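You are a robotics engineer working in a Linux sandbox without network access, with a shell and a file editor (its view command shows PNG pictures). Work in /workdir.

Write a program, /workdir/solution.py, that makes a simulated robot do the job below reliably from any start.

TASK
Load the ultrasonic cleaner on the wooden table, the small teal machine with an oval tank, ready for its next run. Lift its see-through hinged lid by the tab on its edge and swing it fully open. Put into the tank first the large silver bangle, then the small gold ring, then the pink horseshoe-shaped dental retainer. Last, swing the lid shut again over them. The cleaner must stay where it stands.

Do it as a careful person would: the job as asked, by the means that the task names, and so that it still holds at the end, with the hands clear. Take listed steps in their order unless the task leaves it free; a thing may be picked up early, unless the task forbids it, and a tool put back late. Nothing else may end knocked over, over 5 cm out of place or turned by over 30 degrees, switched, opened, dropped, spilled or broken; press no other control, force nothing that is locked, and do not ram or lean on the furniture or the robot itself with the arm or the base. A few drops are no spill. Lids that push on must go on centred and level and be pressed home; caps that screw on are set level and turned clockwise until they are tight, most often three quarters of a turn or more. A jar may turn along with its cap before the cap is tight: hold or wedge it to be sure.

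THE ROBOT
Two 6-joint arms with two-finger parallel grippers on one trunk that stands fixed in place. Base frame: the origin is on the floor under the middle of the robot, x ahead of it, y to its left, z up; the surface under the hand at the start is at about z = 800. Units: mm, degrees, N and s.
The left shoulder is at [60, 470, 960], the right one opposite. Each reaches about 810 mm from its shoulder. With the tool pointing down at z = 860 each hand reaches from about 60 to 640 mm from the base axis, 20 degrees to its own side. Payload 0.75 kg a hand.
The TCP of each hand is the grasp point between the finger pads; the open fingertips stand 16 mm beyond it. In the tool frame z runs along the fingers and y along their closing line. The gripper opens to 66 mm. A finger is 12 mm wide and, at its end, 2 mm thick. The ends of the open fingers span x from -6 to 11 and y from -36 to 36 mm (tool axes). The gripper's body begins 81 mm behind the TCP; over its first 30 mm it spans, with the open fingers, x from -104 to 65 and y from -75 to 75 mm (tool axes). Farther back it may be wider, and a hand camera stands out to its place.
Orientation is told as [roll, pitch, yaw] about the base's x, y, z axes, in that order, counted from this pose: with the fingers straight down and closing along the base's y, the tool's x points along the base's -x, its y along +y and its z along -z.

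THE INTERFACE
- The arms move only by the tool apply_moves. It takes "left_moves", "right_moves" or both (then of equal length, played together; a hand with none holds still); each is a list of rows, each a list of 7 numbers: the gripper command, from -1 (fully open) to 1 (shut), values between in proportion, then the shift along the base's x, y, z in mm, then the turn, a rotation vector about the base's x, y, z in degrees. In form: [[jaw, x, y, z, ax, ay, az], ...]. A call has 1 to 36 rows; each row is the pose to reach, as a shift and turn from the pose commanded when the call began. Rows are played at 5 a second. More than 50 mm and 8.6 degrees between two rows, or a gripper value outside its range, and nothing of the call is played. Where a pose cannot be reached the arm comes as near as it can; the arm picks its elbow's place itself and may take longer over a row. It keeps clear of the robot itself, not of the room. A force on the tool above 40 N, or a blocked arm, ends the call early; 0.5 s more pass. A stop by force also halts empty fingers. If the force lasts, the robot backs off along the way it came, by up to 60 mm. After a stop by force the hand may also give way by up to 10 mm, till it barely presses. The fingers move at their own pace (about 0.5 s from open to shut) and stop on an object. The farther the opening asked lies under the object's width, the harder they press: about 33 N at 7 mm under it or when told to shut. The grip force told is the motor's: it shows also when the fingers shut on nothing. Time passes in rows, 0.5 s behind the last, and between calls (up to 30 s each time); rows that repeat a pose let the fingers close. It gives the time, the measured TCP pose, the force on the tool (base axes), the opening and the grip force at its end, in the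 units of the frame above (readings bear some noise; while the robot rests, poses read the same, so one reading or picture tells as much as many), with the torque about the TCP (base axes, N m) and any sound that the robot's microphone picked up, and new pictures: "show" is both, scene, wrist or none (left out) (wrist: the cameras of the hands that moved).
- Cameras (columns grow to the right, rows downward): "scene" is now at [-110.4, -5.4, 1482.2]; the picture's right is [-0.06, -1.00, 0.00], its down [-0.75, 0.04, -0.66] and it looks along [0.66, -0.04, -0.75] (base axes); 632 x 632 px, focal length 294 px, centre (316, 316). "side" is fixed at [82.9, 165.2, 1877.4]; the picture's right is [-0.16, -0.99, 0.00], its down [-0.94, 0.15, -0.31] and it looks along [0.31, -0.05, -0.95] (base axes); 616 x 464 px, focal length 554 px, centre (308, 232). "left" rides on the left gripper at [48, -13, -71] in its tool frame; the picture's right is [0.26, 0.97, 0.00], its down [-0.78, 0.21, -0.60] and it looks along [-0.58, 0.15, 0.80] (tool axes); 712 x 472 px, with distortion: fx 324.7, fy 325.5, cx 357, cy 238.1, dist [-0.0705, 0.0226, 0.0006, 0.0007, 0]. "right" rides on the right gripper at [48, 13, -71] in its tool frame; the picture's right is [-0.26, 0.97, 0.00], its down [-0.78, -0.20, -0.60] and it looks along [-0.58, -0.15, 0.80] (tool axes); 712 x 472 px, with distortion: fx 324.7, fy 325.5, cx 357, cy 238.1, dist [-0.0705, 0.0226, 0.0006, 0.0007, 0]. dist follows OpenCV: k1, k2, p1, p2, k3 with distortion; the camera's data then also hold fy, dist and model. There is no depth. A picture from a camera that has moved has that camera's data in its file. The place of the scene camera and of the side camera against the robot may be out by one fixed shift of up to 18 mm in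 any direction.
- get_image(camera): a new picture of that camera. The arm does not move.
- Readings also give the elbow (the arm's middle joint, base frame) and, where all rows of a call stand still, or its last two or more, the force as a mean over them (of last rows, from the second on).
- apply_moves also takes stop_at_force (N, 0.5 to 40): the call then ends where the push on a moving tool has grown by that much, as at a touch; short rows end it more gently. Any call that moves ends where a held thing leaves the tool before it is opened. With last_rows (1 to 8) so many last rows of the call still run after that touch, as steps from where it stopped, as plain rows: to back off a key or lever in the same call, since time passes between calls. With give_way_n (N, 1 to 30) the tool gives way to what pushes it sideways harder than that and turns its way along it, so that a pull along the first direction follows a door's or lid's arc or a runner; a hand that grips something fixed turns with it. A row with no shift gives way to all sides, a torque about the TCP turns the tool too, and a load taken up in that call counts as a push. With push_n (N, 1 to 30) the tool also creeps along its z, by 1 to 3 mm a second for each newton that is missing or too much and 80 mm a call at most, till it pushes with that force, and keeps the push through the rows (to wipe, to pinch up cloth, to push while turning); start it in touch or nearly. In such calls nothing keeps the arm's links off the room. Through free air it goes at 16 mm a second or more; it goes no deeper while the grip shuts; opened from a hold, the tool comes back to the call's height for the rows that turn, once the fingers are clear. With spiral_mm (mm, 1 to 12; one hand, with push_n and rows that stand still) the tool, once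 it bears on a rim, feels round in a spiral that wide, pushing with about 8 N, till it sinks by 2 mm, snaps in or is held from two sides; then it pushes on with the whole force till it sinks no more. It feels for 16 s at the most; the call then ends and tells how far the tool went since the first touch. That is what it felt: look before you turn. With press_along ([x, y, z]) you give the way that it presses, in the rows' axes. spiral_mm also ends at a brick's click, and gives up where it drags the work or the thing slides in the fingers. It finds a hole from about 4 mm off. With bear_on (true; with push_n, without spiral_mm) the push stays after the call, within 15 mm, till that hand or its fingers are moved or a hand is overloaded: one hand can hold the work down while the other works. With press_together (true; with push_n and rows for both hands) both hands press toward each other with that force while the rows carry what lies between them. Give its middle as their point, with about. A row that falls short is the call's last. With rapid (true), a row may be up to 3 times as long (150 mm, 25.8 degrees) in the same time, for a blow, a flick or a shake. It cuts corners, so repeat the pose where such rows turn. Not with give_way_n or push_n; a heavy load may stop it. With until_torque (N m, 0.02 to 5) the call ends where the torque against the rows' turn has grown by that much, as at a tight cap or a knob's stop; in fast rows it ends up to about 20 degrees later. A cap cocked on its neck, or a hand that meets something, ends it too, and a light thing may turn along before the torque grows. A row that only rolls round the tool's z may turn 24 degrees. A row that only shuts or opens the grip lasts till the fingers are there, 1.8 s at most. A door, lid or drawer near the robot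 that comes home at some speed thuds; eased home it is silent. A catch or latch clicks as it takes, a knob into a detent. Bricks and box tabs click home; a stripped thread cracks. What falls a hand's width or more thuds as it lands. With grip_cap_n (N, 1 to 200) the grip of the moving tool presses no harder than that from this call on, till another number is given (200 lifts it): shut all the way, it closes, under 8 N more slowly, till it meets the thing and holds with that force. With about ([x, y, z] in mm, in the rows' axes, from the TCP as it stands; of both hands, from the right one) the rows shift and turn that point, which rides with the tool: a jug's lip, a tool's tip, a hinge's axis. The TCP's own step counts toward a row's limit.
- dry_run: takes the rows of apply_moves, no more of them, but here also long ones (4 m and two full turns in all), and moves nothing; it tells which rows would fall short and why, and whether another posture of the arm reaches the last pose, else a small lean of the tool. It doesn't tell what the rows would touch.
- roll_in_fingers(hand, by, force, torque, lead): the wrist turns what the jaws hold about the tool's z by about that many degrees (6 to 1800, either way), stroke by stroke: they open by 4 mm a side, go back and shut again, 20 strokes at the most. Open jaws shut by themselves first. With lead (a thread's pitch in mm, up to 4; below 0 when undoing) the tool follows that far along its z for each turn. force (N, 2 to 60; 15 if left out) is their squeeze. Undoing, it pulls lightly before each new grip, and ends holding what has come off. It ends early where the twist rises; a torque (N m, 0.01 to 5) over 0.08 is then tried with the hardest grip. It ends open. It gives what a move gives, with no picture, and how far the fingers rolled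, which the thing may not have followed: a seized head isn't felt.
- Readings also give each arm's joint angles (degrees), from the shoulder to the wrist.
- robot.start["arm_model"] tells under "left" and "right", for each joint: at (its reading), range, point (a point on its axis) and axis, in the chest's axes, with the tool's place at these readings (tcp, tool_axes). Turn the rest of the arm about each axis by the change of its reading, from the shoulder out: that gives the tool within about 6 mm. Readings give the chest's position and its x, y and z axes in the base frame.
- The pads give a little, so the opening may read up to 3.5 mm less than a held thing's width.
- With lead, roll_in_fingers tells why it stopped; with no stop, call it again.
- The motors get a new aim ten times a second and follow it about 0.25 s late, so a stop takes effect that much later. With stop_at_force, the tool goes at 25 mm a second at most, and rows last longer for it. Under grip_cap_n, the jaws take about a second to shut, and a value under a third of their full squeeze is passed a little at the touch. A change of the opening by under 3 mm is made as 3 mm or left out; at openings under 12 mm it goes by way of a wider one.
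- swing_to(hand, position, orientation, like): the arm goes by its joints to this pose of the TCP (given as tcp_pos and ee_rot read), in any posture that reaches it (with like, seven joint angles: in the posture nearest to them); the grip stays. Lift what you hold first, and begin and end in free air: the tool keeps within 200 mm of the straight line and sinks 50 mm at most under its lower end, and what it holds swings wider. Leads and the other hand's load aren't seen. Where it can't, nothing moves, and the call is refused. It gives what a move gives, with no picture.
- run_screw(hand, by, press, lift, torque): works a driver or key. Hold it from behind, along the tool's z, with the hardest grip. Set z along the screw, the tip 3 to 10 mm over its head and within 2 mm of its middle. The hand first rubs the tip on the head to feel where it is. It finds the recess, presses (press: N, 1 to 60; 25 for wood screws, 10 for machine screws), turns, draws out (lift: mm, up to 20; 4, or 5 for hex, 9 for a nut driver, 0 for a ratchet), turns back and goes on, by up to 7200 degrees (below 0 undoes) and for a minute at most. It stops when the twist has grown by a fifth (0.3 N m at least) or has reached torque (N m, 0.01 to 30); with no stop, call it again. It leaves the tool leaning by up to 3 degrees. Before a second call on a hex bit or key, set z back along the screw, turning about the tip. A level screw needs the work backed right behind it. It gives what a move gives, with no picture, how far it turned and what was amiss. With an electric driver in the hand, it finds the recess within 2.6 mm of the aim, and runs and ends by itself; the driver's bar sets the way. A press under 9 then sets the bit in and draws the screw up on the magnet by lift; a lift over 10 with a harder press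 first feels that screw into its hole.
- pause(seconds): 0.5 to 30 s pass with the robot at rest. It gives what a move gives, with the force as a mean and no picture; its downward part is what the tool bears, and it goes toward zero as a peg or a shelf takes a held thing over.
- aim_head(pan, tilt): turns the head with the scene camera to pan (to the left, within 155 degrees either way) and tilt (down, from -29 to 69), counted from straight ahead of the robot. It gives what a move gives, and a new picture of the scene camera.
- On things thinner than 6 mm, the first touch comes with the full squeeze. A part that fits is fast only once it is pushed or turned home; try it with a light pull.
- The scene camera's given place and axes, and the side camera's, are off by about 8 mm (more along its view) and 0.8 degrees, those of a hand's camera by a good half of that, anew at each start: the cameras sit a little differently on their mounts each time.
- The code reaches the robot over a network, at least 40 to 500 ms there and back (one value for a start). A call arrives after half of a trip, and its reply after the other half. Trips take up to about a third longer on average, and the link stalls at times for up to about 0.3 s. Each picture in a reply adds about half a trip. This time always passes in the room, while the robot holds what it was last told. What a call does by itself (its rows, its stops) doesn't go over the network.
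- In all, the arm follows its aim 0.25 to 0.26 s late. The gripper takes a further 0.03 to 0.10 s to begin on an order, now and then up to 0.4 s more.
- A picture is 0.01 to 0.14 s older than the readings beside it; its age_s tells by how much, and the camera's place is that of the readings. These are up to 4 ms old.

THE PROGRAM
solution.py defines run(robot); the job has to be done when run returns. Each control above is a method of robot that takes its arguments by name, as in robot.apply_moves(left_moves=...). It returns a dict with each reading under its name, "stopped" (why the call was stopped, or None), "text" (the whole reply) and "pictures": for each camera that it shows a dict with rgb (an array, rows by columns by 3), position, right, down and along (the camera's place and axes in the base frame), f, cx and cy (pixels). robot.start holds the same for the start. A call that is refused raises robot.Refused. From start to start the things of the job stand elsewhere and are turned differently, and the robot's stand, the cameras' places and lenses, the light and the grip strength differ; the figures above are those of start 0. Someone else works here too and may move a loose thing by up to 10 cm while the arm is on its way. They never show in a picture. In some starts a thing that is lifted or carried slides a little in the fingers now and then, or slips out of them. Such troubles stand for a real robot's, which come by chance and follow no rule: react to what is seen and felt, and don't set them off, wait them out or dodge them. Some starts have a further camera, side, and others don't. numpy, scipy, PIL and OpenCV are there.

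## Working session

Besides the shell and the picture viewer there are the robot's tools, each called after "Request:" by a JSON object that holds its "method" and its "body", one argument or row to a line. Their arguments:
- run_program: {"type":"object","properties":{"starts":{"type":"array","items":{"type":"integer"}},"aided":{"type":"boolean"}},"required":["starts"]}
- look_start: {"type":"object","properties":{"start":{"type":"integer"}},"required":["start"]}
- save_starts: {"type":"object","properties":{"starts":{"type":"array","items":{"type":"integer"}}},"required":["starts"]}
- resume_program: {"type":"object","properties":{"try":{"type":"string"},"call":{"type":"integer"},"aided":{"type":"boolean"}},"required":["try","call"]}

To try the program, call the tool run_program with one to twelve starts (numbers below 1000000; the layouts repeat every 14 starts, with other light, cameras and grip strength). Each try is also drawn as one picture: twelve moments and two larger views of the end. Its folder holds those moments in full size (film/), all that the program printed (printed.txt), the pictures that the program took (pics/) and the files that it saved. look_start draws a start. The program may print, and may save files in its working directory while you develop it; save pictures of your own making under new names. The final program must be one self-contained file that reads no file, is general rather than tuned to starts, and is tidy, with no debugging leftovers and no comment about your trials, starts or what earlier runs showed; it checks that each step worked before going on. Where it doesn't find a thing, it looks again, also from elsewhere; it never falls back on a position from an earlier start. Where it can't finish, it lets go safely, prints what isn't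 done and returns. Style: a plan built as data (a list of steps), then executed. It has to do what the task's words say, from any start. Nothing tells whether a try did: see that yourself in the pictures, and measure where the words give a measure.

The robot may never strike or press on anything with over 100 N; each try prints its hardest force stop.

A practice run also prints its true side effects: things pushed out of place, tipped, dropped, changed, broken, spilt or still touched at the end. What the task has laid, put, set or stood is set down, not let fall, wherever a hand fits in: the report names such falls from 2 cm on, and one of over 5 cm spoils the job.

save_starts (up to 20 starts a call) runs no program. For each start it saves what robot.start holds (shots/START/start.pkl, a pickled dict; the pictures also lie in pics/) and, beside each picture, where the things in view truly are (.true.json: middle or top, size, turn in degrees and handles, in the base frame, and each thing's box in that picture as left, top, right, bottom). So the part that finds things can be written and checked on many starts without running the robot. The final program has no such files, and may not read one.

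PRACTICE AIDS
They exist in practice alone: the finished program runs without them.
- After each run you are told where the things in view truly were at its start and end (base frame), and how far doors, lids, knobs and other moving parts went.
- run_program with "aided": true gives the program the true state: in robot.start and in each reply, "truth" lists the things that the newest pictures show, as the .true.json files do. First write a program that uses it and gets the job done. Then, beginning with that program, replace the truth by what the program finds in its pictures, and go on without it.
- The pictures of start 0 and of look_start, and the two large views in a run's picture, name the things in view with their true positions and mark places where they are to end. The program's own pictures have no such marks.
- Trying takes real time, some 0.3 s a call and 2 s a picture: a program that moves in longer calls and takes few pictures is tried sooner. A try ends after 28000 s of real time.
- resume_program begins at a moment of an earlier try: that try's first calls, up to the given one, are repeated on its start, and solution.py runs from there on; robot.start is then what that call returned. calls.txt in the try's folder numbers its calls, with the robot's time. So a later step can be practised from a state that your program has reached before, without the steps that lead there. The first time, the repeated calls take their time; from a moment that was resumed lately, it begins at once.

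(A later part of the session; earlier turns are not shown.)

View /workdir/v/hands_a.png

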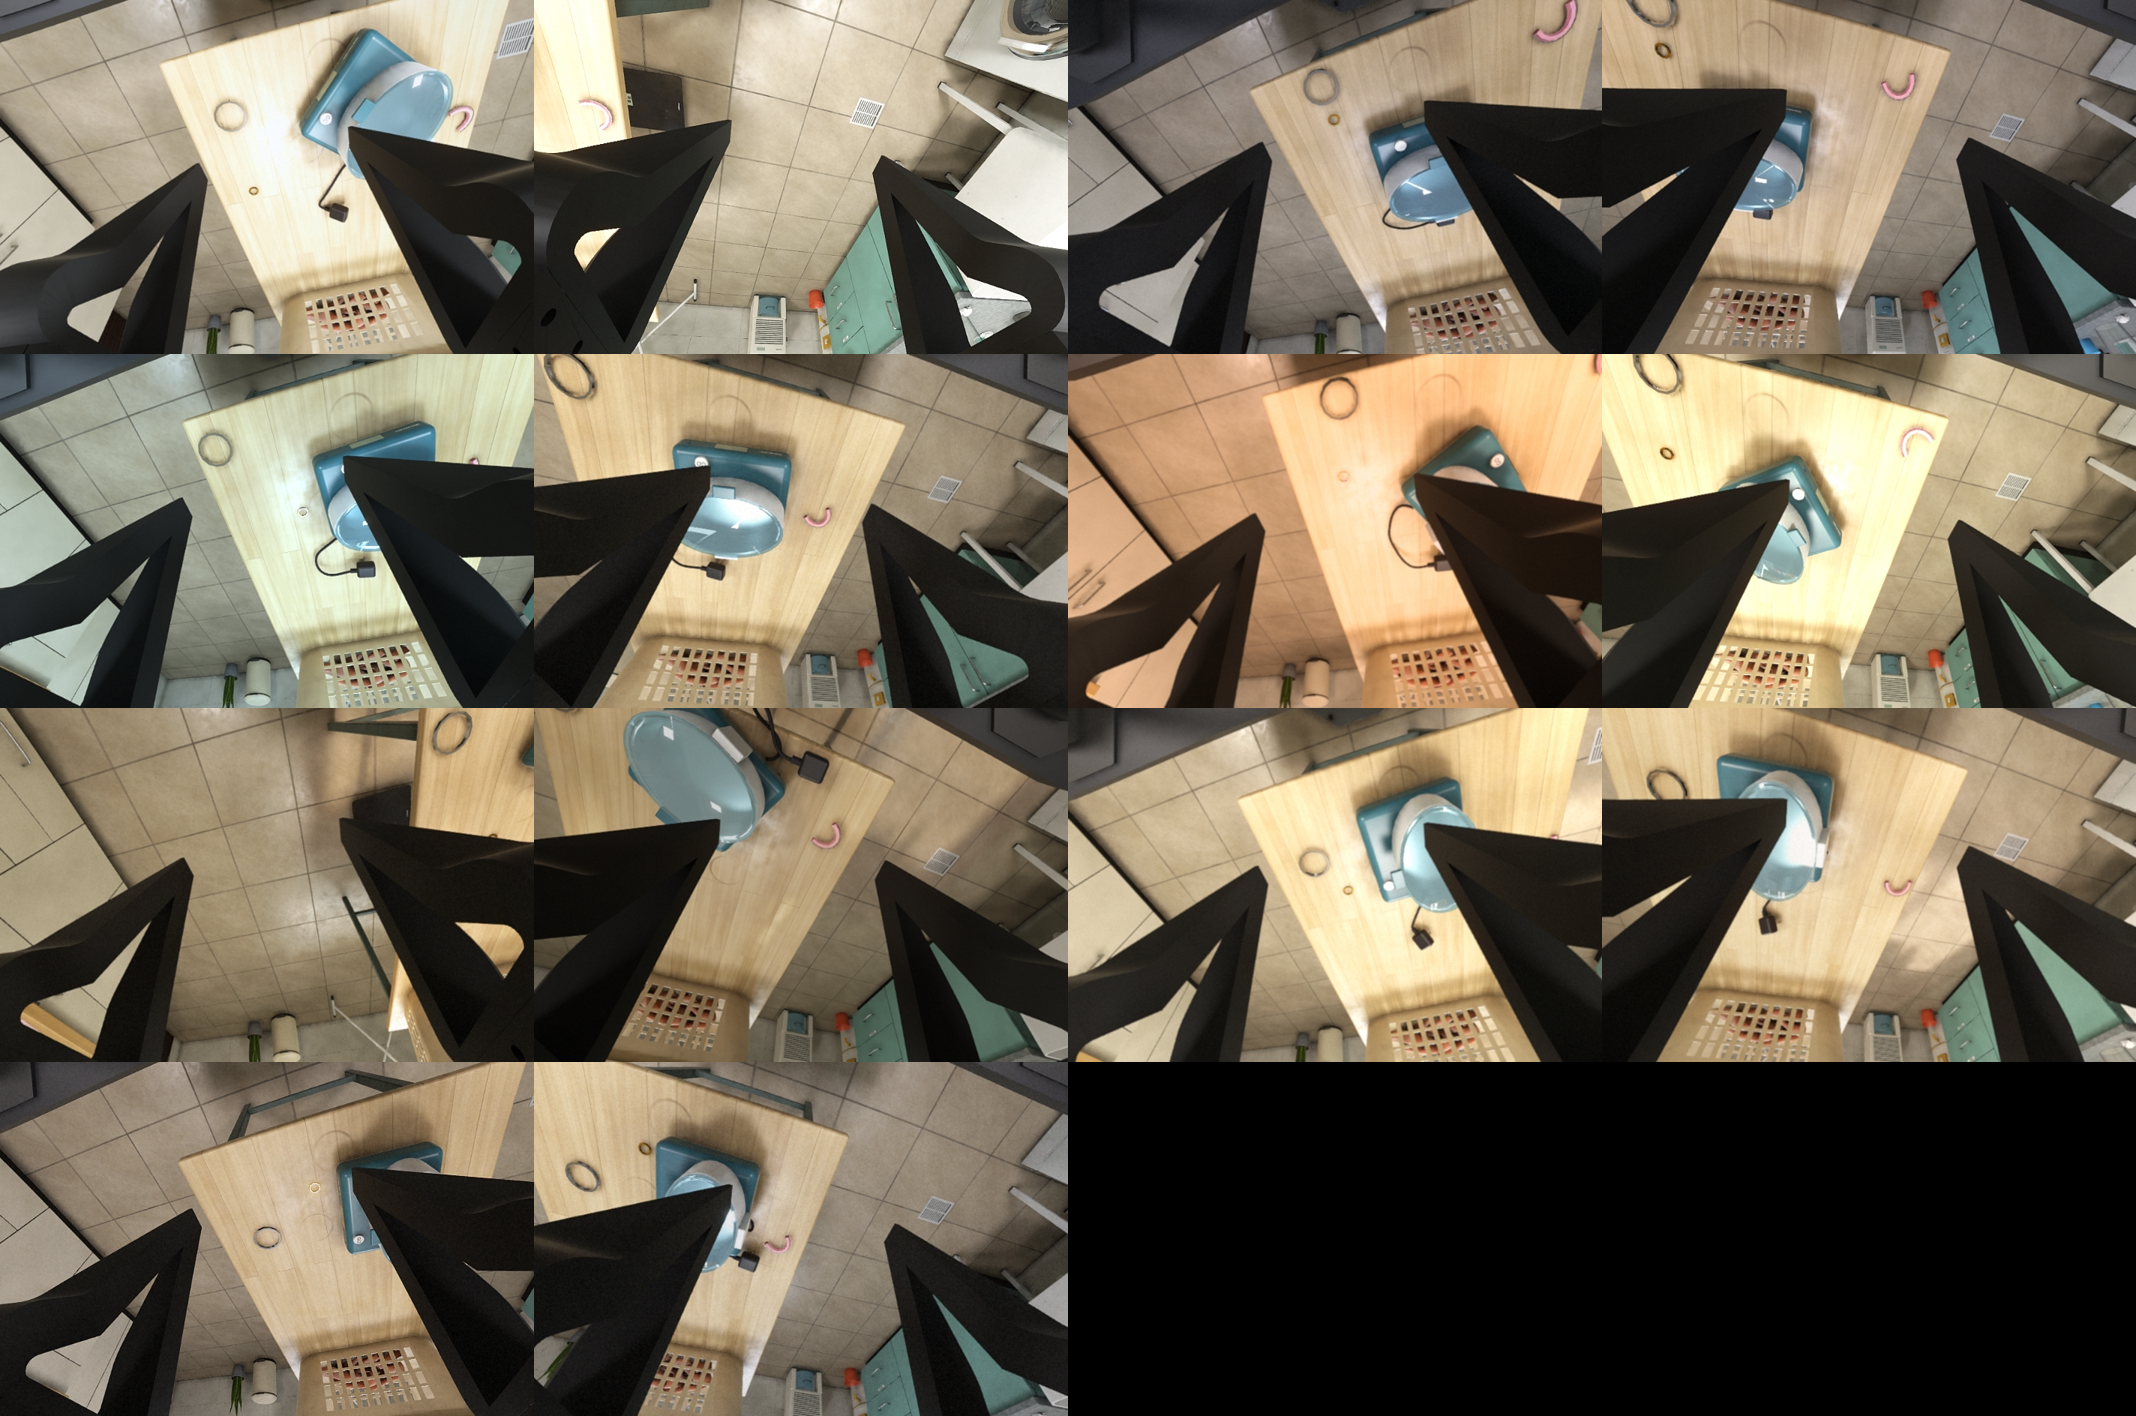

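View /workdir/v/hands_b.png

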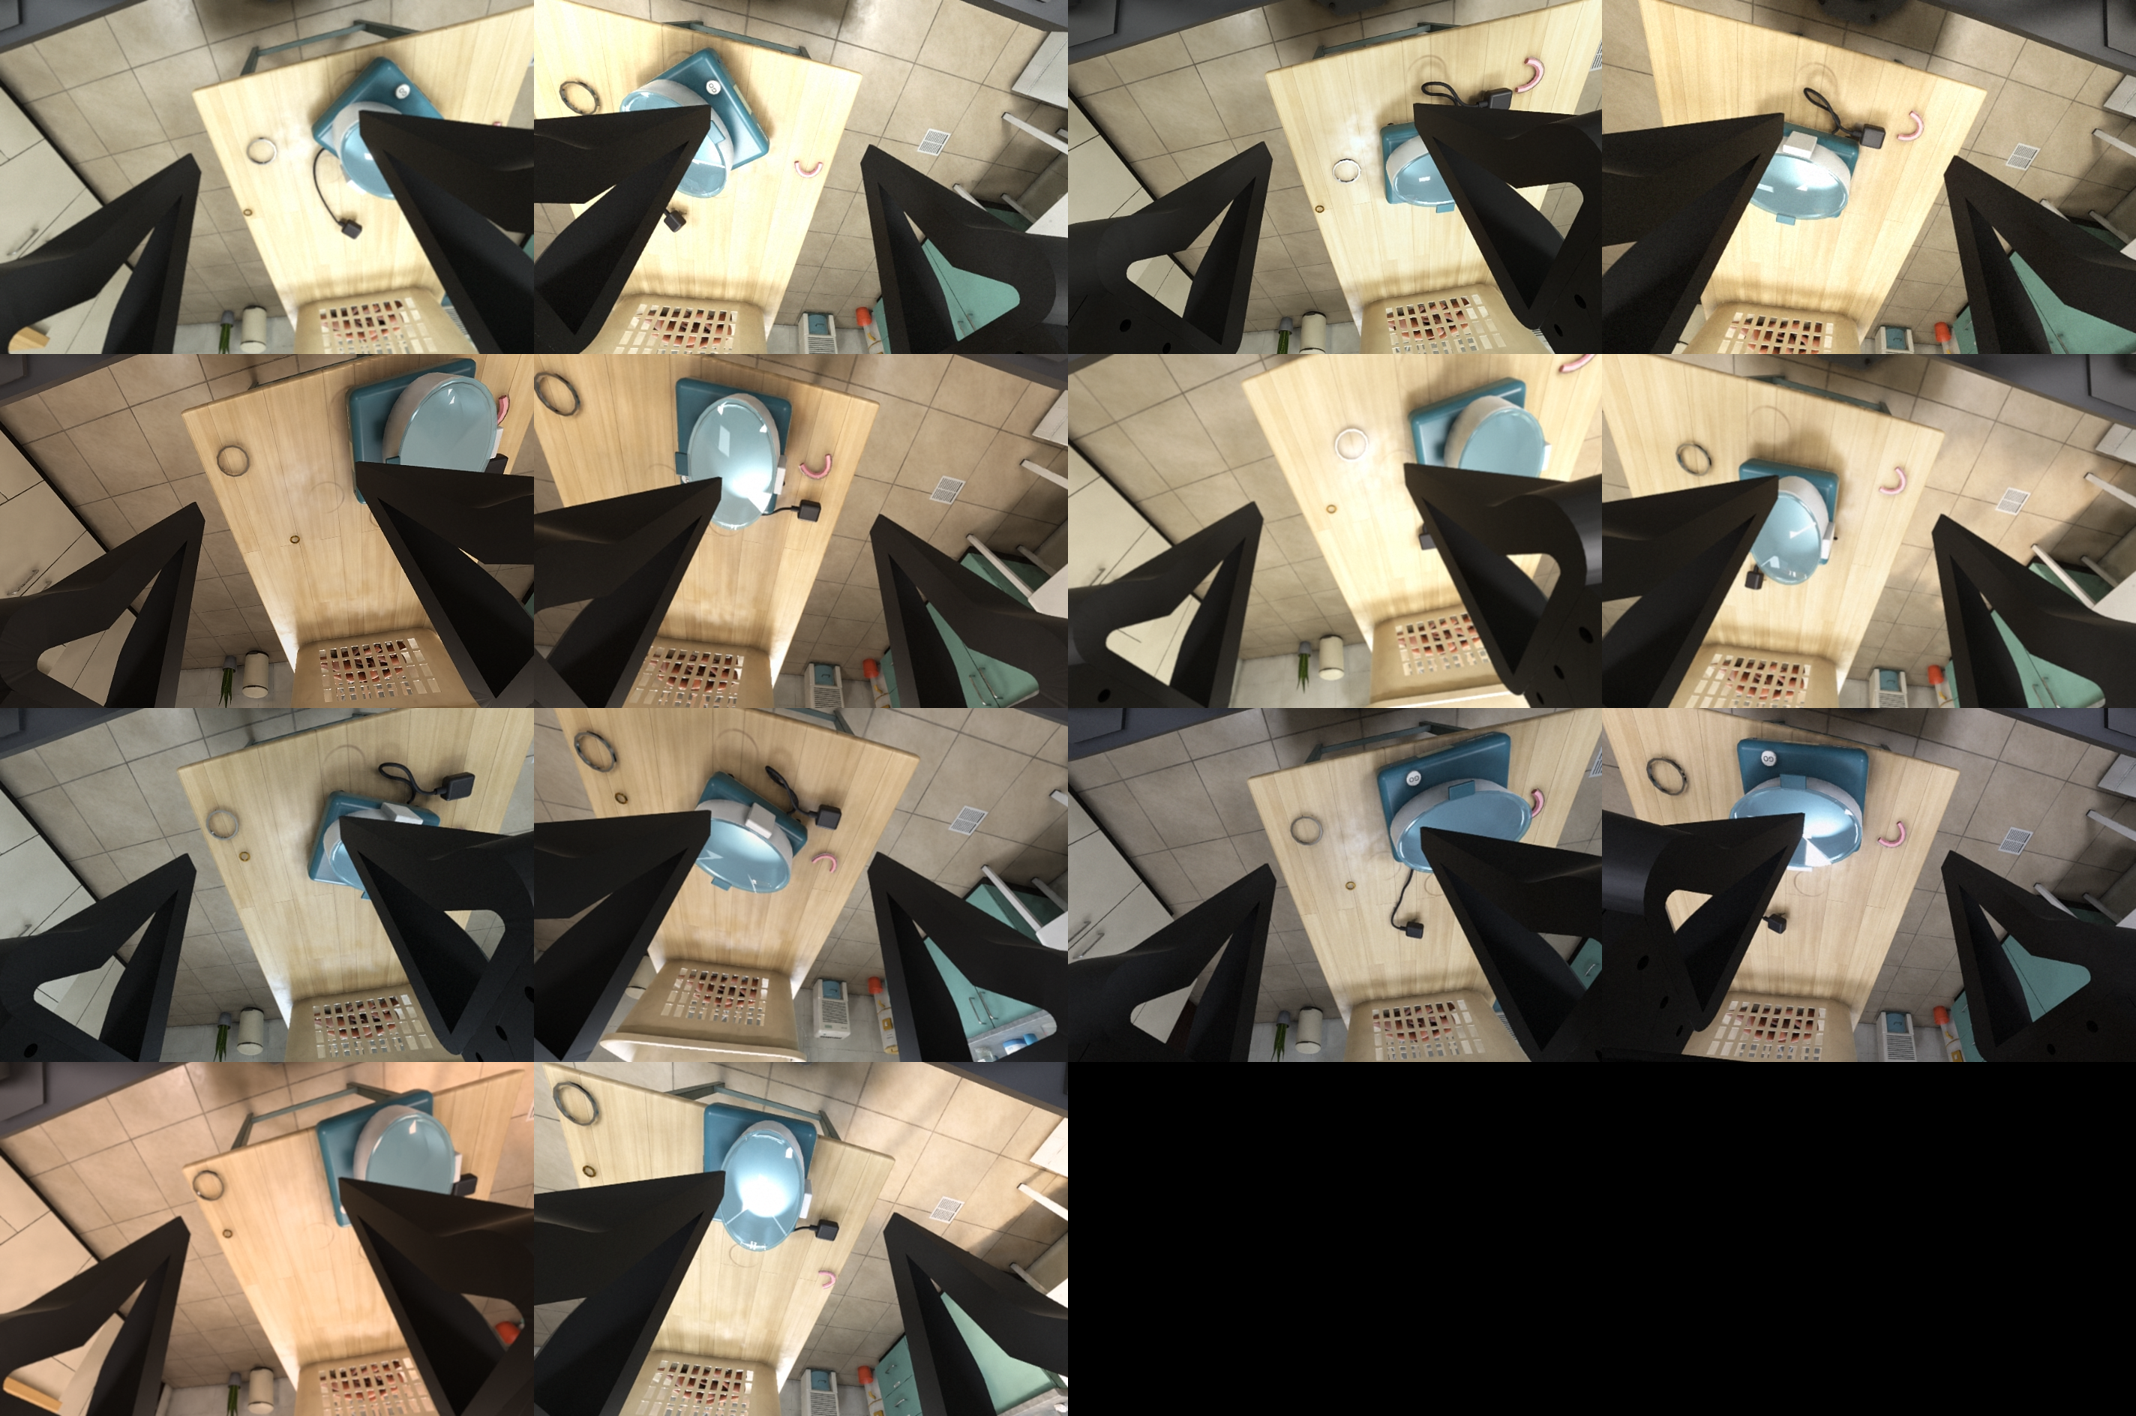

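```bash
cd /workdir; cat > /tmp/a.py <<'E'
import pickle,numpy as np
from scipy.spatial.transform import Rotation as Rot
np.set_printoptions(precision=3,suppress=True,linewidth=200)
R0=np.diag([-1.,1,-1])
for s in range(14):
    d=pickle.load(open(f'shots/{s}/start.pkl','rb'))
    for h in ('left','right'):
        R=Rot.from_euler('xyz',d[h+'_ee_rot'],degrees=True).as_matrix()@R0
        p=d['pictures'][h]
        print(s,h,R.T@(p['position']-d[h+'_tcp_pos']),R.T@p['right'],R.T@p['along'],p['f'],p['cx'],p['cy'],p['dist'][:2],d[h+'_grip_width'])
E
python3 /tmp/a.py
```

```text
0 left [ 47.596 -13.794 -70.876] [0.256 0.967 0.   ] [-0.577  0.152  0.802] 324.7 357.0 238.1 [-0.07   0.023] 66.0
0 right [ 47.772  12.418 -71.522] [-0.256  0.967  0.   ] [-0.576 -0.153  0.803] 324.7 357.0 238.1 [-0.07   0.023] 66.0
1 left [ 47.971 -13.416 -71.036] [ 0.256  0.967 -0.001] [-0.577  0.154  0.802] 324.7 357.0 238.1 [-0.07   0.023] 66.0
1 right [ 47.923  12.469 -71.502] [-0.256  0.967 -0.002] [-0.578 -0.152  0.802] 324.7 357.0 238.1 [-0.07   0.023] 66.0
2 left [ 47.372 -12.957 -70.993] [0.256 0.967 0.001] [-0.576  0.152  0.803] 324.7 357.0 238.1 [-0.07   0.023] 66.0
2 right [ 47.672  12.732 -71.112] [-0.256  0.967  0.001] [-0.576 -0.153  0.803] 324.7 357.0 238.1 [-0.07   0.023] 66.0
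3 left [ 48.549 -11.843 -70.875] [ 0.257  0.967 -0.001] [-0.576  0.154  0.803] 324.7 357.0 238.1 [-0.07   0.023] 65.9
3 right [ 48.401  13.375 -71.683] [-0.255  0.967  0.   ] [-0.576 -0.152  0.803] 324.7 357.0 238.1 [-0.07   0.023] 65.9
4 left [ 47.874 -11.802 -71.334] [ 0.257  0.966 -0.002] [-0.577  0.155  0.802] 324.7 357.0 238.1 [-0.07   0.023] 66.1
4 right [ 48.122  12.992 -71.389] [-0.256  0.967 -0.001] [-0.576 -0.152  0.803] 324.7 357.0 238.1 [-0.07   0.023] 66.1
5 left [ 48.446 -13.643 -70.794] [ 0.256  0.967 -0.001] [-0.577  0.153  0.802] 324.7 357.0 238.1 [-0.07   0.023] 66.0
5 right [ 48.176  12.635 -71.502] [-0.257  0.966 -0.001] [-0.577 -0.153  0.802] 324.7 357.0 238.1 [-0.07   0.023] 66.0
6 left [ 47.172 -13.08  -71.071] [0.256 0.967 0.   ] [-0.576  0.152  0.803] 324.7 357.0 238.1 [-0.07   0.023] 65.9
6 right [ 47.55   12.835 -71.39 ] [-0.256  0.967  0.001] [-0.577 -0.153  0.803] 324.7 357.0 238.1 [-0.07   0.023] 65.9
7 left [ 48.395 -13.665 -70.902] [0.257 0.967 0.002] [-0.577  0.152  0.802] 324.7 357.0 238.1 [-0.07   0.023] 65.9
7 right [ 47.95   12.836 -71.388] [-0.256  0.967  0.   ] [-0.578 -0.153  0.802] 324.7 357.0 238.1 [-0.07   0.023] 65.9
8 left [ 46.893 -13.084 -70.591] [0.255 0.967 0.001] [-0.578  0.152  0.802] 324.7 357.0 238.1 [-0.07   0.023] 66.0
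8 right [ 47.852  12.558 -71.663] [-0.257  0.966 -0.   ] [-0.577 -0.153  0.802] 324.7 357.0 238.1 [-0.07   0.023] 66.0
9 left [ 47.074 -12.885 -71.165] [ 0.257  0.966 -0.   ] [-0.576  0.153  0.803] 324.7 357.0 238.1 [-0.07   0.023] 66.1
9 right [ 47.774  12.652 -71.487] [-0.256  0.967  0.   ] [-0.577 -0.153  0.803] 324.7 357.0 238.1 [-0.07   0.023] 66.1
10 left [ 47.273 -12.355 -71.187] [0.256 0.967 0.001] [-0.576  0.152  0.803] 324.7 357.0 238.1 [-0.07   0.023] 66.0
10 right [ 48.052  12.784 -71.54 ] [-0.255  0.967  0.002] [-0.576 -0.154  0.803] 324.7 357.0 238.1 [-0.07   0.023] 66.0
11 left [ 48.448 -13.264 -71.066] [ 0.255  0.967 -0.002] [-0.577  0.154  0.802] 324.7 357.0 238.1 [-0.07   0.023] 66.0
11 right [ 48.099  12.527 -71.524] [-0.256  0.967 -0.001] [-0.577 -0.152  0.802] 324.7 357.0 238.1 [-0.07   0.023] 66.0
12 left [ 48.674 -13.308 -67.881] [ 0.255  0.967 -0.002] [-0.577  0.154  0.802] 324.7 357.0 238.1 [-0.07   0.023] 65.9
12 right [ 47.949  12.702 -71.423] [-0.256  0.967  0.   ] [-0.576 -0.153  0.803] 324.7 357.0 238.1 [-0.07   0.023] 65.9
13 left [ 47.37  -12.26  -70.685] [ 0.255  0.967 -0.   ] [-0.575  0.152  0.804] 324.7 357.0 238.1 [-0.07   0.023] 65.9
13 right [ 48.15   12.936 -71.488] [-0.257  0.966  0.   ] [-0.575 -0.153  0.804] 324.7 357.0 238.1 [-0.07   0.023] 65.9
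```

Request:
{"method": "look_start", "body": {
  "start": 12
}}

```text
time_s: 0.0
left_tcp_pos: [275.8, 90.4, 1151.3]
left_ee_rot: [0.5, 0.4, 0.0]
left_wrist_force: [0.3, -1.4, 1.5]
left_ft_torque: [0.05, 0.03, 0.01]
left_grip_width: 65.9
left_gripper_force: 0.0
left_joint angles: [60.3, 23.3, 0.0, 39.1, 0.1, 118.3, 60.3]
left_elbow: [146.0, 319.0, 1212.0]
right_tcp_pos: [258.1, -131.4, 1151.2]
right_ee_rot: [-0.4, 0.2, 0.0]
right_wrist_force: [-0.3, -0.2, 0.0]
right_ft_torque: [-0.04, 0.0, 0.0]
right_grip_width: 65.9
right_gripper_force: 0.1
right_joint angles: [59.6, 10.7, 0.0, 58.4, 0.0, 111.5, 59.6]
right_elbow: [117.9, -372.0, 1244.1]
chest position: [0.0, -0.1, 960.0]
chest axes: [[1.0, 0.0, 0.0], [0.0, 1.0, 0.0], [0.0, 0.0, 1.0]]
head pan, tilt: [-3.4, 44.8]
pictures: runs/002_start12/pics/000_scene.png, runs/002_start12/pics/000_right.png, runs/002_start12/pics/000_left.png, runs/002_start12/pics/000_side.png
```

```bash
cd /workdir; ls runs/002_start12 runs/002_start12/pics; python3 -c "
import pickle,numpy as np
from PIL import Image
W=Image.new('RGB',(1800,1200))
d=pickle.load(open('shots/12/start.pkl','rb'))
W.paste(Image.fromarray(d['pictures']['scene']['rgb']).crop((160,130,460,430)).resize((900,900),Image.LANCZOS),(0,0))
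W.paste(Image.fromarray(d['pictures']['side']['rgb']).resize((900,678),Image.LANCZOS),(900,0))
W.paste(Image.fromarray(d['pictures']['left']['rgb']).crop((140,20,440,200)).resize((870,522),Image.LANCZOS),(900,678))
W.save('v/z.png')
"
```

```text
runs/002_start12:
pics

runs/002_start12/pics:
000_left.json
000_left.png
000_right.json
000_right.png
000_scene.json
000_scene.png
000_side.json
000_side.png
```

View /workdir/v/z.png

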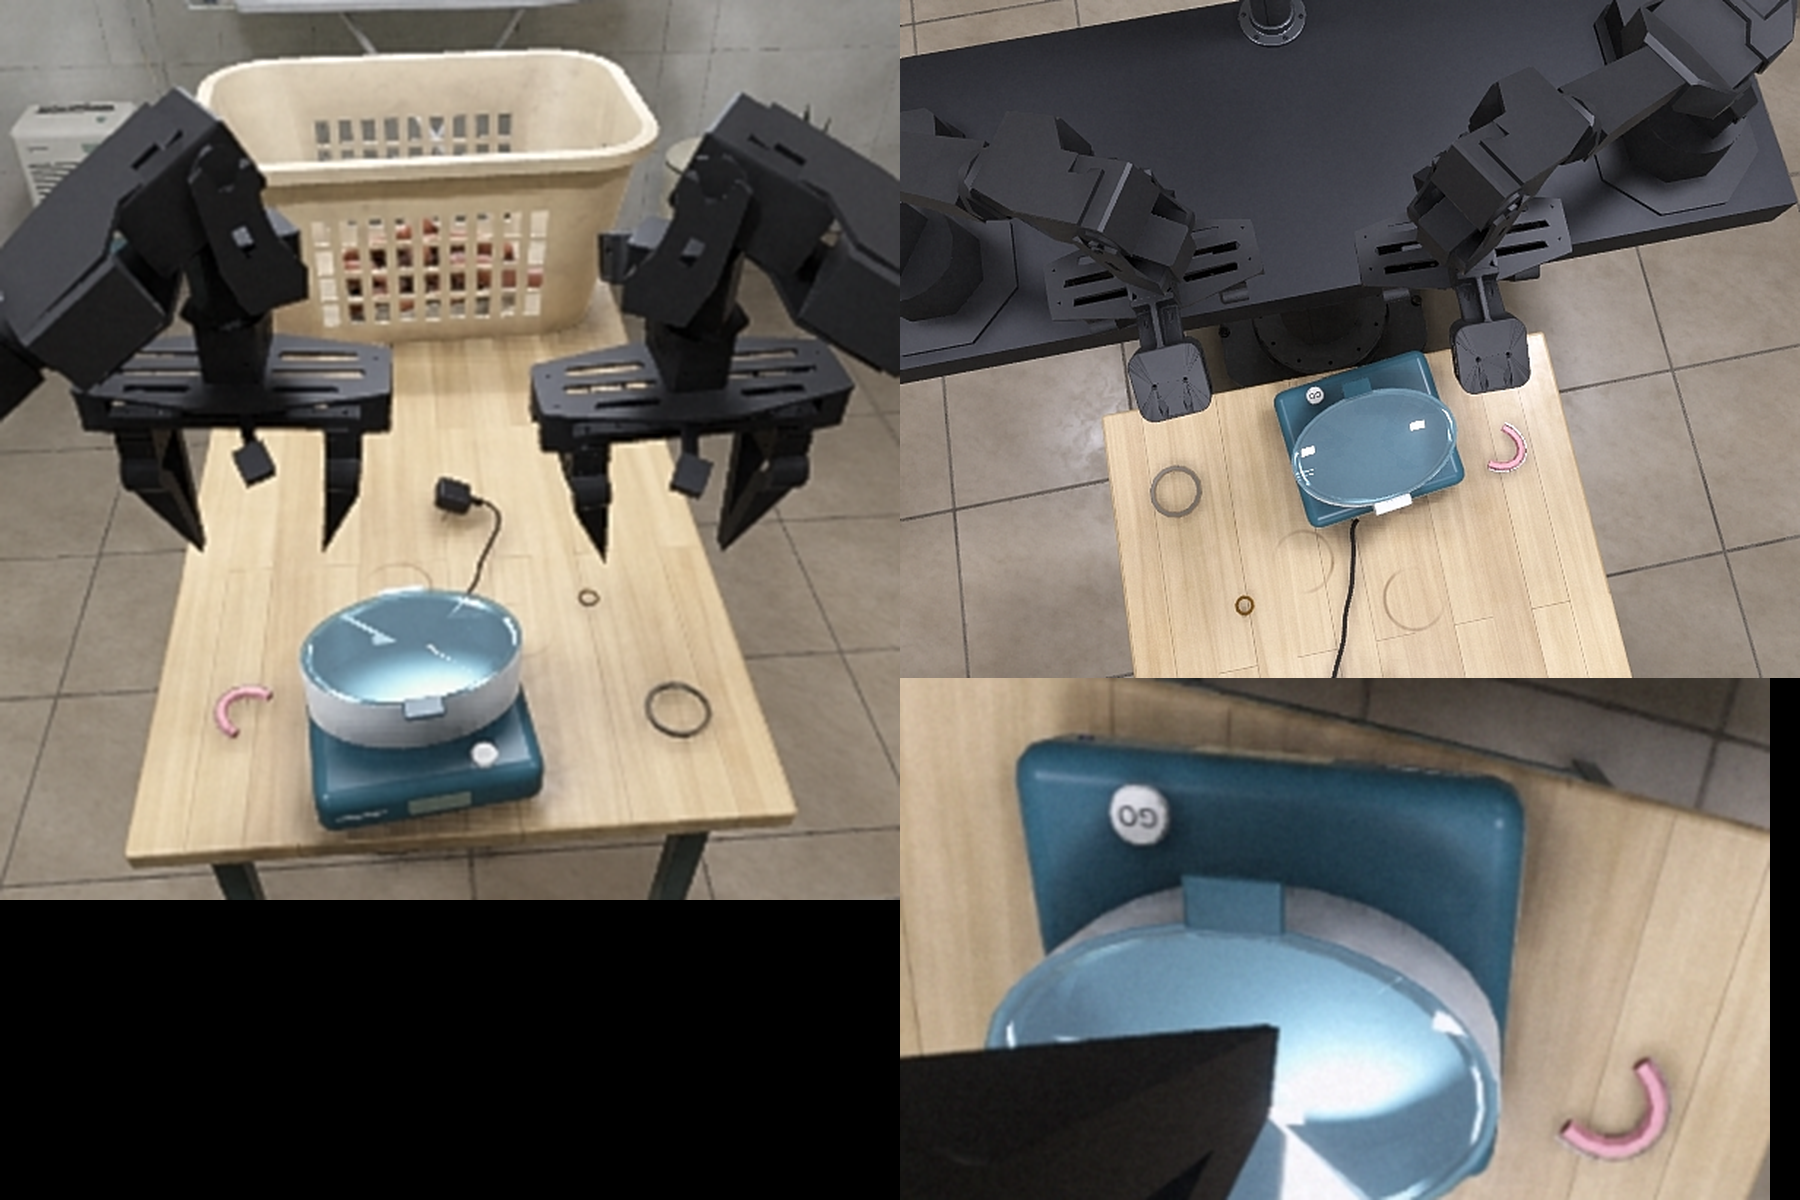

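```bash
cd /workdir; mkdir -p dev; cat > dev/base.py <<'E'
import numpy as np, pickle, cv2
from scipy.spatial.transform import Rotation as Rot
np.set_printoptions(precision=1,suppress=True,linewidth=200)
R0=np.diag([-1.,1,-1])
def rot_of(e): return Rot.from_euler('xyz',e,degrees=True).as_matrix()@R0
def eul_of(R): return Rot.from_matrix(R@R0).as_euler('xyz',degrees=True)
def rv(v): return Rot.from_rotvec(np.asarray(v,float),degrees=True).as_matrix()
def vr(R): return Rot.from_matrix(R).as_rotvec(degrees=True)
LOG=[]
class Arm:
    def __init__(s,robot,h):
        s.r=robot;s.h=h;s.jaw=-1;s.take(robot.start);s.cp=s.p.copy();s.cR=s.R.copy()
    def take(s,d):
        s.d=d;s.p=np.array(d[s.h+'_tcp_pos']);s.R=rot_of(d[s.h+'_ee_rot'])
    def go(s,p,R,jaw=None,step=40,astep=7,show='none',hold=0,tag='',**kw):
        if jaw is not None: s.jaw=jaw
        dp=np.asarray(p,float)-s.cp;dr=vr(R@s.cR.T)
        n=int(max(1,np.ceil(np.linalg.norm(dp)/step),np.ceil(np.linalg.norm(dr)/astep)))
        rows=[[s.jaw,*(dp*(i+1)/n),*(dr*(i+1)/n)] for i in range(n)]
        rows+=[rows[-1]]*hold
        d=s.r.apply_moves(**{s.h+'_moves':[[float(x) for x in r] for r in rows]},show=show,**kw)
        s.cp=np.array(p,float);s.cR=R.copy();s.take(d)
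        print(tag,s.h,'cmd',s.cp,eul_of(R),'err',s.p-s.cp,vr(s.R@R.T),'F',d[s.h+'_wrist_force'],'w',d[s.h+'_grip_width'],d['stopped'],'t',d['time_s'])
        LOG.append(dict(d,tag=tag,cmd=(s.cp,s.cR),hand=s.h))
        return d
def dump(): pickle.dump(LOG,open('log.pkl','wb'))
E
cat > dev/e1.py <<'E'
def run(robot):
    L=Arm(robot,'left');Rr=Arm(robot,'right')
    LOG.append(dict(robot.start,tag='start'))
    T={t['name']:t for t in robot.start['truth']}
    lid=T['ultrasonic cleaner lid'];c=np.array(lid['centre'])
    print(robot.start['truth'])
    L.go([300,420,1150],R0)
    A=Rr
    camp=np.array([48,13,-71.]);
    def view(tgt,dist,yaw,pitch,jaw=-1,tag=''):
        R=rv([0,0,yaw])@rv([0,pitch,0])@R0
        look=np.array([-0.36,-0.1,0.93]);look/=np.linalg.norm(look)
        p=tgt-R@(camp+look*dist)
        d=A.go(p,R,jaw=jaw,show='both',hold=2,tag=tag)
        return d
    d=view(c,300,45,20,tag='v0');print(d['text'])
    view(c,220,45,20,tag='v1')
    view(c,220,90,0,tag='v2')
    view(c,220,0,0,tag='v3')
    view(c,220,90,-35,tag='v4')
    view(c+[0,0,-20],220,90,-60,tag='v5')
    h=np.array(lid['handles'][0])
    view(h,170,80,-60,tag='v6')
    view(h,150,45,-10,tag='v7')
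    view(h,150,45,-10,jaw=0.5,tag='v8')
    view(h,150,45,-10,jaw=1,tag='v9')
    print(robot.dry_run(right_moves=[[1,0,0,100,0,0,0],[1,500,0,100,0,0,0]]))
    dump()
E
cat dev/base.py dev/e1.py > solution.py
```

```text
(no output)
```

Request:
{"method": "run_program", "body": {
  "starts": [12],
  "aided": true
}}

```text
start 12: the program ran to its end; ended at 26 s after 12 calls; force stops 0; side effects: none; picture: runs/003_start12/film.png
truly, at the start (base frame, mm): ultrasonic cleaner lid middle [379.0, 17.0, 914.0], turned to -0.0 degrees (shut 0.0, open 100.0); silver bangle middle [379.0, -221.0, 803.0], turned 179.0 degrees; ultrasonic cleaner middle [366.0, 15.0, 855.0], turned -84.0 degrees; gold ring middle [523.0, -162.0, 802.0], turned -33.0 degrees; dental retainer middle [410.0, 182.0, 805.0], turned -34.0 degrees; ultrasonic start button middle [307.0, -37.0, 859.0], slid to -0.0 (shut 0.0, open 4.0)
truly, at the end (base frame, mm): ultrasonic cleaner lid middle [379.0, 17.0, 914.0], turned to -0.0 degrees (shut 0.0, open 100.0); silver bangle middle [379.0, -221.0, 803.0], turned 179.0 degrees; ultrasonic cleaner middle [366.0, 15.0, 855.0], turned -84.0 degrees; gold ring middle [523.0, -162.0, 802.0], turned -33.0 degrees; dental retainer middle [410.0, 182.0, 805.0], turned -34.0 degrees; ultrasonic start button middle [307.0, -37.0, 859.0], slid to -0.0 (shut 0.0, open 4.0); ultrasonic cleaner cord middle [562.0, -50.0, 809.0]
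truly, parts that move: ultrasonic cleaner lid turns from 0 (shut) to 100 (open) degrees: -0 at the start, -0 to -0 on the way, -0 at the end; ultrasonic start button slides from 0 (shut) to 4 (open) mm: -0 at the start, -0 to -0 on the way, -0 at the end
t 8.2
v3 right cmd [ 348.    26.  1047.1] [0. 0. 0.] err [ -91.3 -131.7   16.8] [  5.7 -14.5 -33.1] F [-4.1, -14.1, -7.3] w 65.9 None t 11.8
v4 right cmd [ 370.   -84.8 1005.3] [  0. -35.  90.] err [ -91.9 -131.1   21.5] [ 14.6  24.1 -23.9] F [-0.7, 2.0, 4.5] w 65.9 None t 15.8
v5 right cmd [ 370.  -113.8  933.7] [  0. -60.  90.] err [ -90.1 -129.7   20.4] [ 14.3  31.9 -11.1] F [2.3, 0.3, 6.1] w 65.9 None t 17.7
v6 right cmd [294.9 -70.7 947.1] [  0. -60.  80.] err [ -89.4 -131.2   18.7] [ 19.6  29.9 -11.4] F [11.3, 3.0, -7.4] w 65.9 None t 19.4
v7 right cmd [299.1  -2.1 981.1] [  0. -10.  45.] err [ -90.3 -133.4   18.1] [ 18.7  -1.9 -31.7] F [-4.3, -9.9, -5.5] w 65.9 None t 22.7
v8 right cmd [299.1  -2.1 981.1] [  0. -10.  45.] err [ -90.9 -132.7   17.9] [ 18.5  -1.7 -31.7] F [-4.0, -9.6, -4.7] w 16.9 None t 24.4
v9 right cmd [299.1  -2.1 981.1] [  0. -10.  45.] err [ -90.1 -132.6   18.2] [ 18.5  -1.9 -31.7] F [-1.0, -7.0, -1.8] w 0.0 None t 25.9
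{'stopped': None, 'text': 'right hand would fall short: row 2 (row 2: the arm is stretched; short by 157.0 mm and 0.0 degrees; no clear posture reaches the last pose from here)', 'right hand would fall short': 'row 2 (row 2: the arm is stretched; short by 157.0 mm and 0.0 degrees; no clear posture reaches the last pose from here)', 'truth': [{'name': 'ultrasonic cleaner lid', 'centre': [379.0, 17.0, 914.0], 'handles': [[313.0, 9.0, 915.0]], 'moves': 'turns', 'axis': [-0.11, 0.99, 0.0], 'pivot': [445.0, 24.0, 913.0], 'now': -0.0, 'shut_open': [0.0, 100.0]}, {'name': 'silver bangle', 'centre': [379.0, -221.0, 803.0], 'size': [66.0, 66.0, 10.0], 'yaw': 179.0, 'tilt': 0, 'foot_top_z': [799.0, 808.0]}, {'name': 'ultrasonic cleaner', 'centre': [366.0, 15.0, 855.0], 'size': [190.0, 170.0, 110.0], 'yaw': -84.0, 'tilt': 0, 'foot_top_z': [800.0, 910.0]}, {'name': 'gold ring', 'centre': [523.0, -162.0, 802.0], 'size': [26.0, 26.0, 6.0], 'yaw': -33.0, 'tilt': 0, 'foot_top_z': [799.0, 805.0]}, {'name': 'dental retainer', 'centre': [410.0, 182.0, 805.0], 'size': [61.0, 39.0, 14.0], 'yaw': -34.0, 'tilt': 0, 'foot_top_z': [798.0, 812.0]}, {'name': 'ultrasonic start button', 'centre': [307.0, -37.0, 859.0], 'handles': [[307.0, -37.0, 862.0]], 'moves': 'slides', 'axis': [0.0, 0.0, -1.0], 'now': -0.0, 'shut_open': [0.0, 4.0]}, {'name': 'ultrasonic cleaner cord', 'centre': [562.0, -50.0, 809.0], 'corners': [[453.0, -15.0, 820.0], [453.0, -15.0, 820.0], [655.0, -77.0, 813.0], [659.0, -60.0, 819.0]], 'top_z': 820.0}], 'pictures': {}}
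```

```bash
cd /workdir; ls runs/003_start12 runs/003_start12/*/; cut -c1-400 runs/003_start12/printed.txt; cat runs/003_start12/calls.txt
```

```text
runs/003_start12:
calls.txt
film
film.png
log.pkl
pics
printed.txt
solution.py

runs/003_start12/film/:
00_0s.png
01_4s.png
02_5s.png
03_8s.png
04_12s.png
05_16s.png
06_18s.png
07_19s.png
08_23s.png
09_24s.png
10_26s.png
11_26s.png

runs/003_start12/pics/:
000_left.json
000_left.png
000_right.json
000_right.png
000_scene.json
000_scene.png
000_side.json
000_side.png
002_right.json
002_right.png
002_scene.json
002_scene.png
003_right.json
003_right.png
003_scene.json
003_scene.png
004_right.json
004_right.png
004_scene.json
004_scene.png
005_right.json
005_right.png
005_scene.json
005_scene.png
006_right.json
006_right.png
006_scene.json
006_scene.png
007_right.json
007_right.png
007_scene.json
007_scene.png
008_right.json
008_right.png
008_scene.json
008_scene.png
009_right.json
009_right.png
009_scene.json
009_scene.png
010_right.json
010_right.png
010_scene.json
010_scene.png
011_right.json
011_right.png
011_scene.json
011_scene.png
[{'name': 'ultrasonic cleaner lid', 'centre': [379.0, 17.0, 914.0], 'handles': [[313.0, 9.0, 915.0]], 'moves': 'turns', 'axis': [-0.11, 0.99, 0.0], 'pivot': [445.0, 24.0, 913.0], 'now': -0.0, 'shut_open': [0.0, 100.0]}, {'name': 'silver bangle', 'centre': [379.0, -221.0, 803.0], 'size': [66.0, 66.0, 10.0], 'yaw': 179.0, 'tilt': 0, 'foot_top_z': [799.0, 808.0]}, {'name': 'ultrasonic cleaner', 'cent
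 left cmd [ 300.  420. 1150.] [0. 0. 0.] err [1.2 0.2 5.1] [-0.5  0.3  0.1] F [11.9, -4.2, 8.4] w 65.9 None t 2.5
v0 right cmd [ 377.5   39.4 1129.3] [ 0. 20. 45.] err [ -90.7 -129.7   18.1] [  6.  -14.3 -33.7] F [-12.7, -19.5, -15.5] w 65.9 None t 3.7
time_s: 3.7
left_tcp_pos: [301.0, 420.4, 1154.9]
left_ee_rot: [-0.7, 0.4, -0.1]
left_wrist_force: [9.9, -2.9, 7.1]
left_ft_torque: [0.0, -0.26, 0.05]
left_grip_width: 65.9
left_gripper_force: 0.1
left_joint angles: [11.1, -18.5, 0.0, 90.8, 0.8, 108.0, 11.2]
left_elbow: [22.1, 477.1, 1263.0]
right_tcp_pos: [286.8, -90.3, 1147.4]
right_ee_rot: [-1.4, 4.8, 10.8]
right_wrist_force: [-12.7, -19.5, -15.5]
right_ft_torque: [0.28, -0.25, -0.1]
right_grip_width: 65.9
right_gripper_force: 0.2
right_joint angles: [58.0, 29.8, 0.0, 29.0, 3.2, 125.6, 48.8]
right_elbow: [165.9, -300.1, 1191.1]
right hand out of reach, approached as far as the arm can: row 2 (row 2: joint 5 at its end (1 is at the shoulder); short by 8.0 mm and 2.0 degrees)
right joints allow a turn about the tool's z of: [120.0, -220.0]
chest position: [0.0, -0.1, 960.0]
chest axes: [[1.0, 0.0, 0.0], [0.0, 1.0, 0.0], [0.0, 0.0, 1.0]]
head pan, tilt: [-3.4, 44.8]
v1 right cmd [ 384.3   34.9 1049.7] [ 0. 20. 45.] err [ -91.3 -127.8    6.4] [  4.3 -13.6 -33.2] F [11.4, 20.2, 8.1] w 65.9 None t 5.5
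v2 right cmd [ 370.   -14.  1047.1] [ 0.  0. 90.] err [ -88.6 -128.7   10.9] [ 12.9   7.  -33.8] F [9.8, 12.5, 6.6] w 65.9 None t 8.2
v3 right cmd [ 348.    26.  1047.1] [0. 0. 0.] err [ -91.3 -131.7   16.8] [  5.7 -14.5 -33.1] F [-4.1, -14.1, -7.3] w 65.9 None t 11.8
v4 right cmd [ 370.   -84.8 1005.3] [  0. -35.  90.] err [ -91.9 -131.1   21.5] [ 14.6  24.1 -23.9] F [-0.7, 2.0, 4.5] w 65.9 None t 15.8
v5 right cmd [ 370.  -113.8  933.7] [  0. -60.  90.] err [ -90.1 -129.7   20.4] [ 14.3  31.9 -11.1] F [2.3, 0.3, 6.1] w 65.9 None t 17.7
v6 right cmd [294.9 -70.7 947.1] [  0. -60.  80.] err [ -89.4 -131.2   18.7] [ 19.6  29.9 -11.4] F [11.3, 3.0, -7.4] w 65.9 None t 19.4
v7 right cmd [299.1  -2.1 981.1] [  0. -10.  45.] err [ -90.3 -133.4   18.1] [ 18.7  -1.9 -31.7] F [-4.3, -9.9, -5.5] w 65.9 None t 22.7
v8 right cmd [299.1  -2.1 981.1] [  0. -10.  45.] err [ -90.9 -132.7   17.9] [ 18.5  -1.7 -31.7] F [-4.0, -9.6, -4.7] w 16.9 None t 24.4
v9 right cmd [299.1  -2.1 981.1] [  0. -10.  45.] err [ -90.1 -132.6   18.2] [ 18.5  -1.9 -31.7] F [-1.0, -7.0, -1.8] w 0.0 None t 25.9
{'stopped': None, 'text': 'right hand would fall short: row 2 (row 2: the arm is stretched; short by 157.0 mm and 0.0 degrees; no clear posture reaches the last pose from here)', 'right hand would fall short': 'row 2 (row 2: the arm is stretched; short by 157.0 mm and 0.0 degrees; no clear posture reaches the last pose from here)', 'truth': [{'name': 'ultrasonic cleaner lid', 'centre': [379.0, 17.
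1 2.5 s apply_moves
2 3.7 s apply_moves
3 5.5 s apply_moves
4 8.2 s apply_moves
5 11.8 s apply_moves
6 15.8 s apply_moves
7 17.7 s apply_moves
8 19.4 s apply_moves
9 22.7 s apply_moves
10 24.4 s apply_moves
11 25.9 s apply_moves
12 26.1 s dry_run
```

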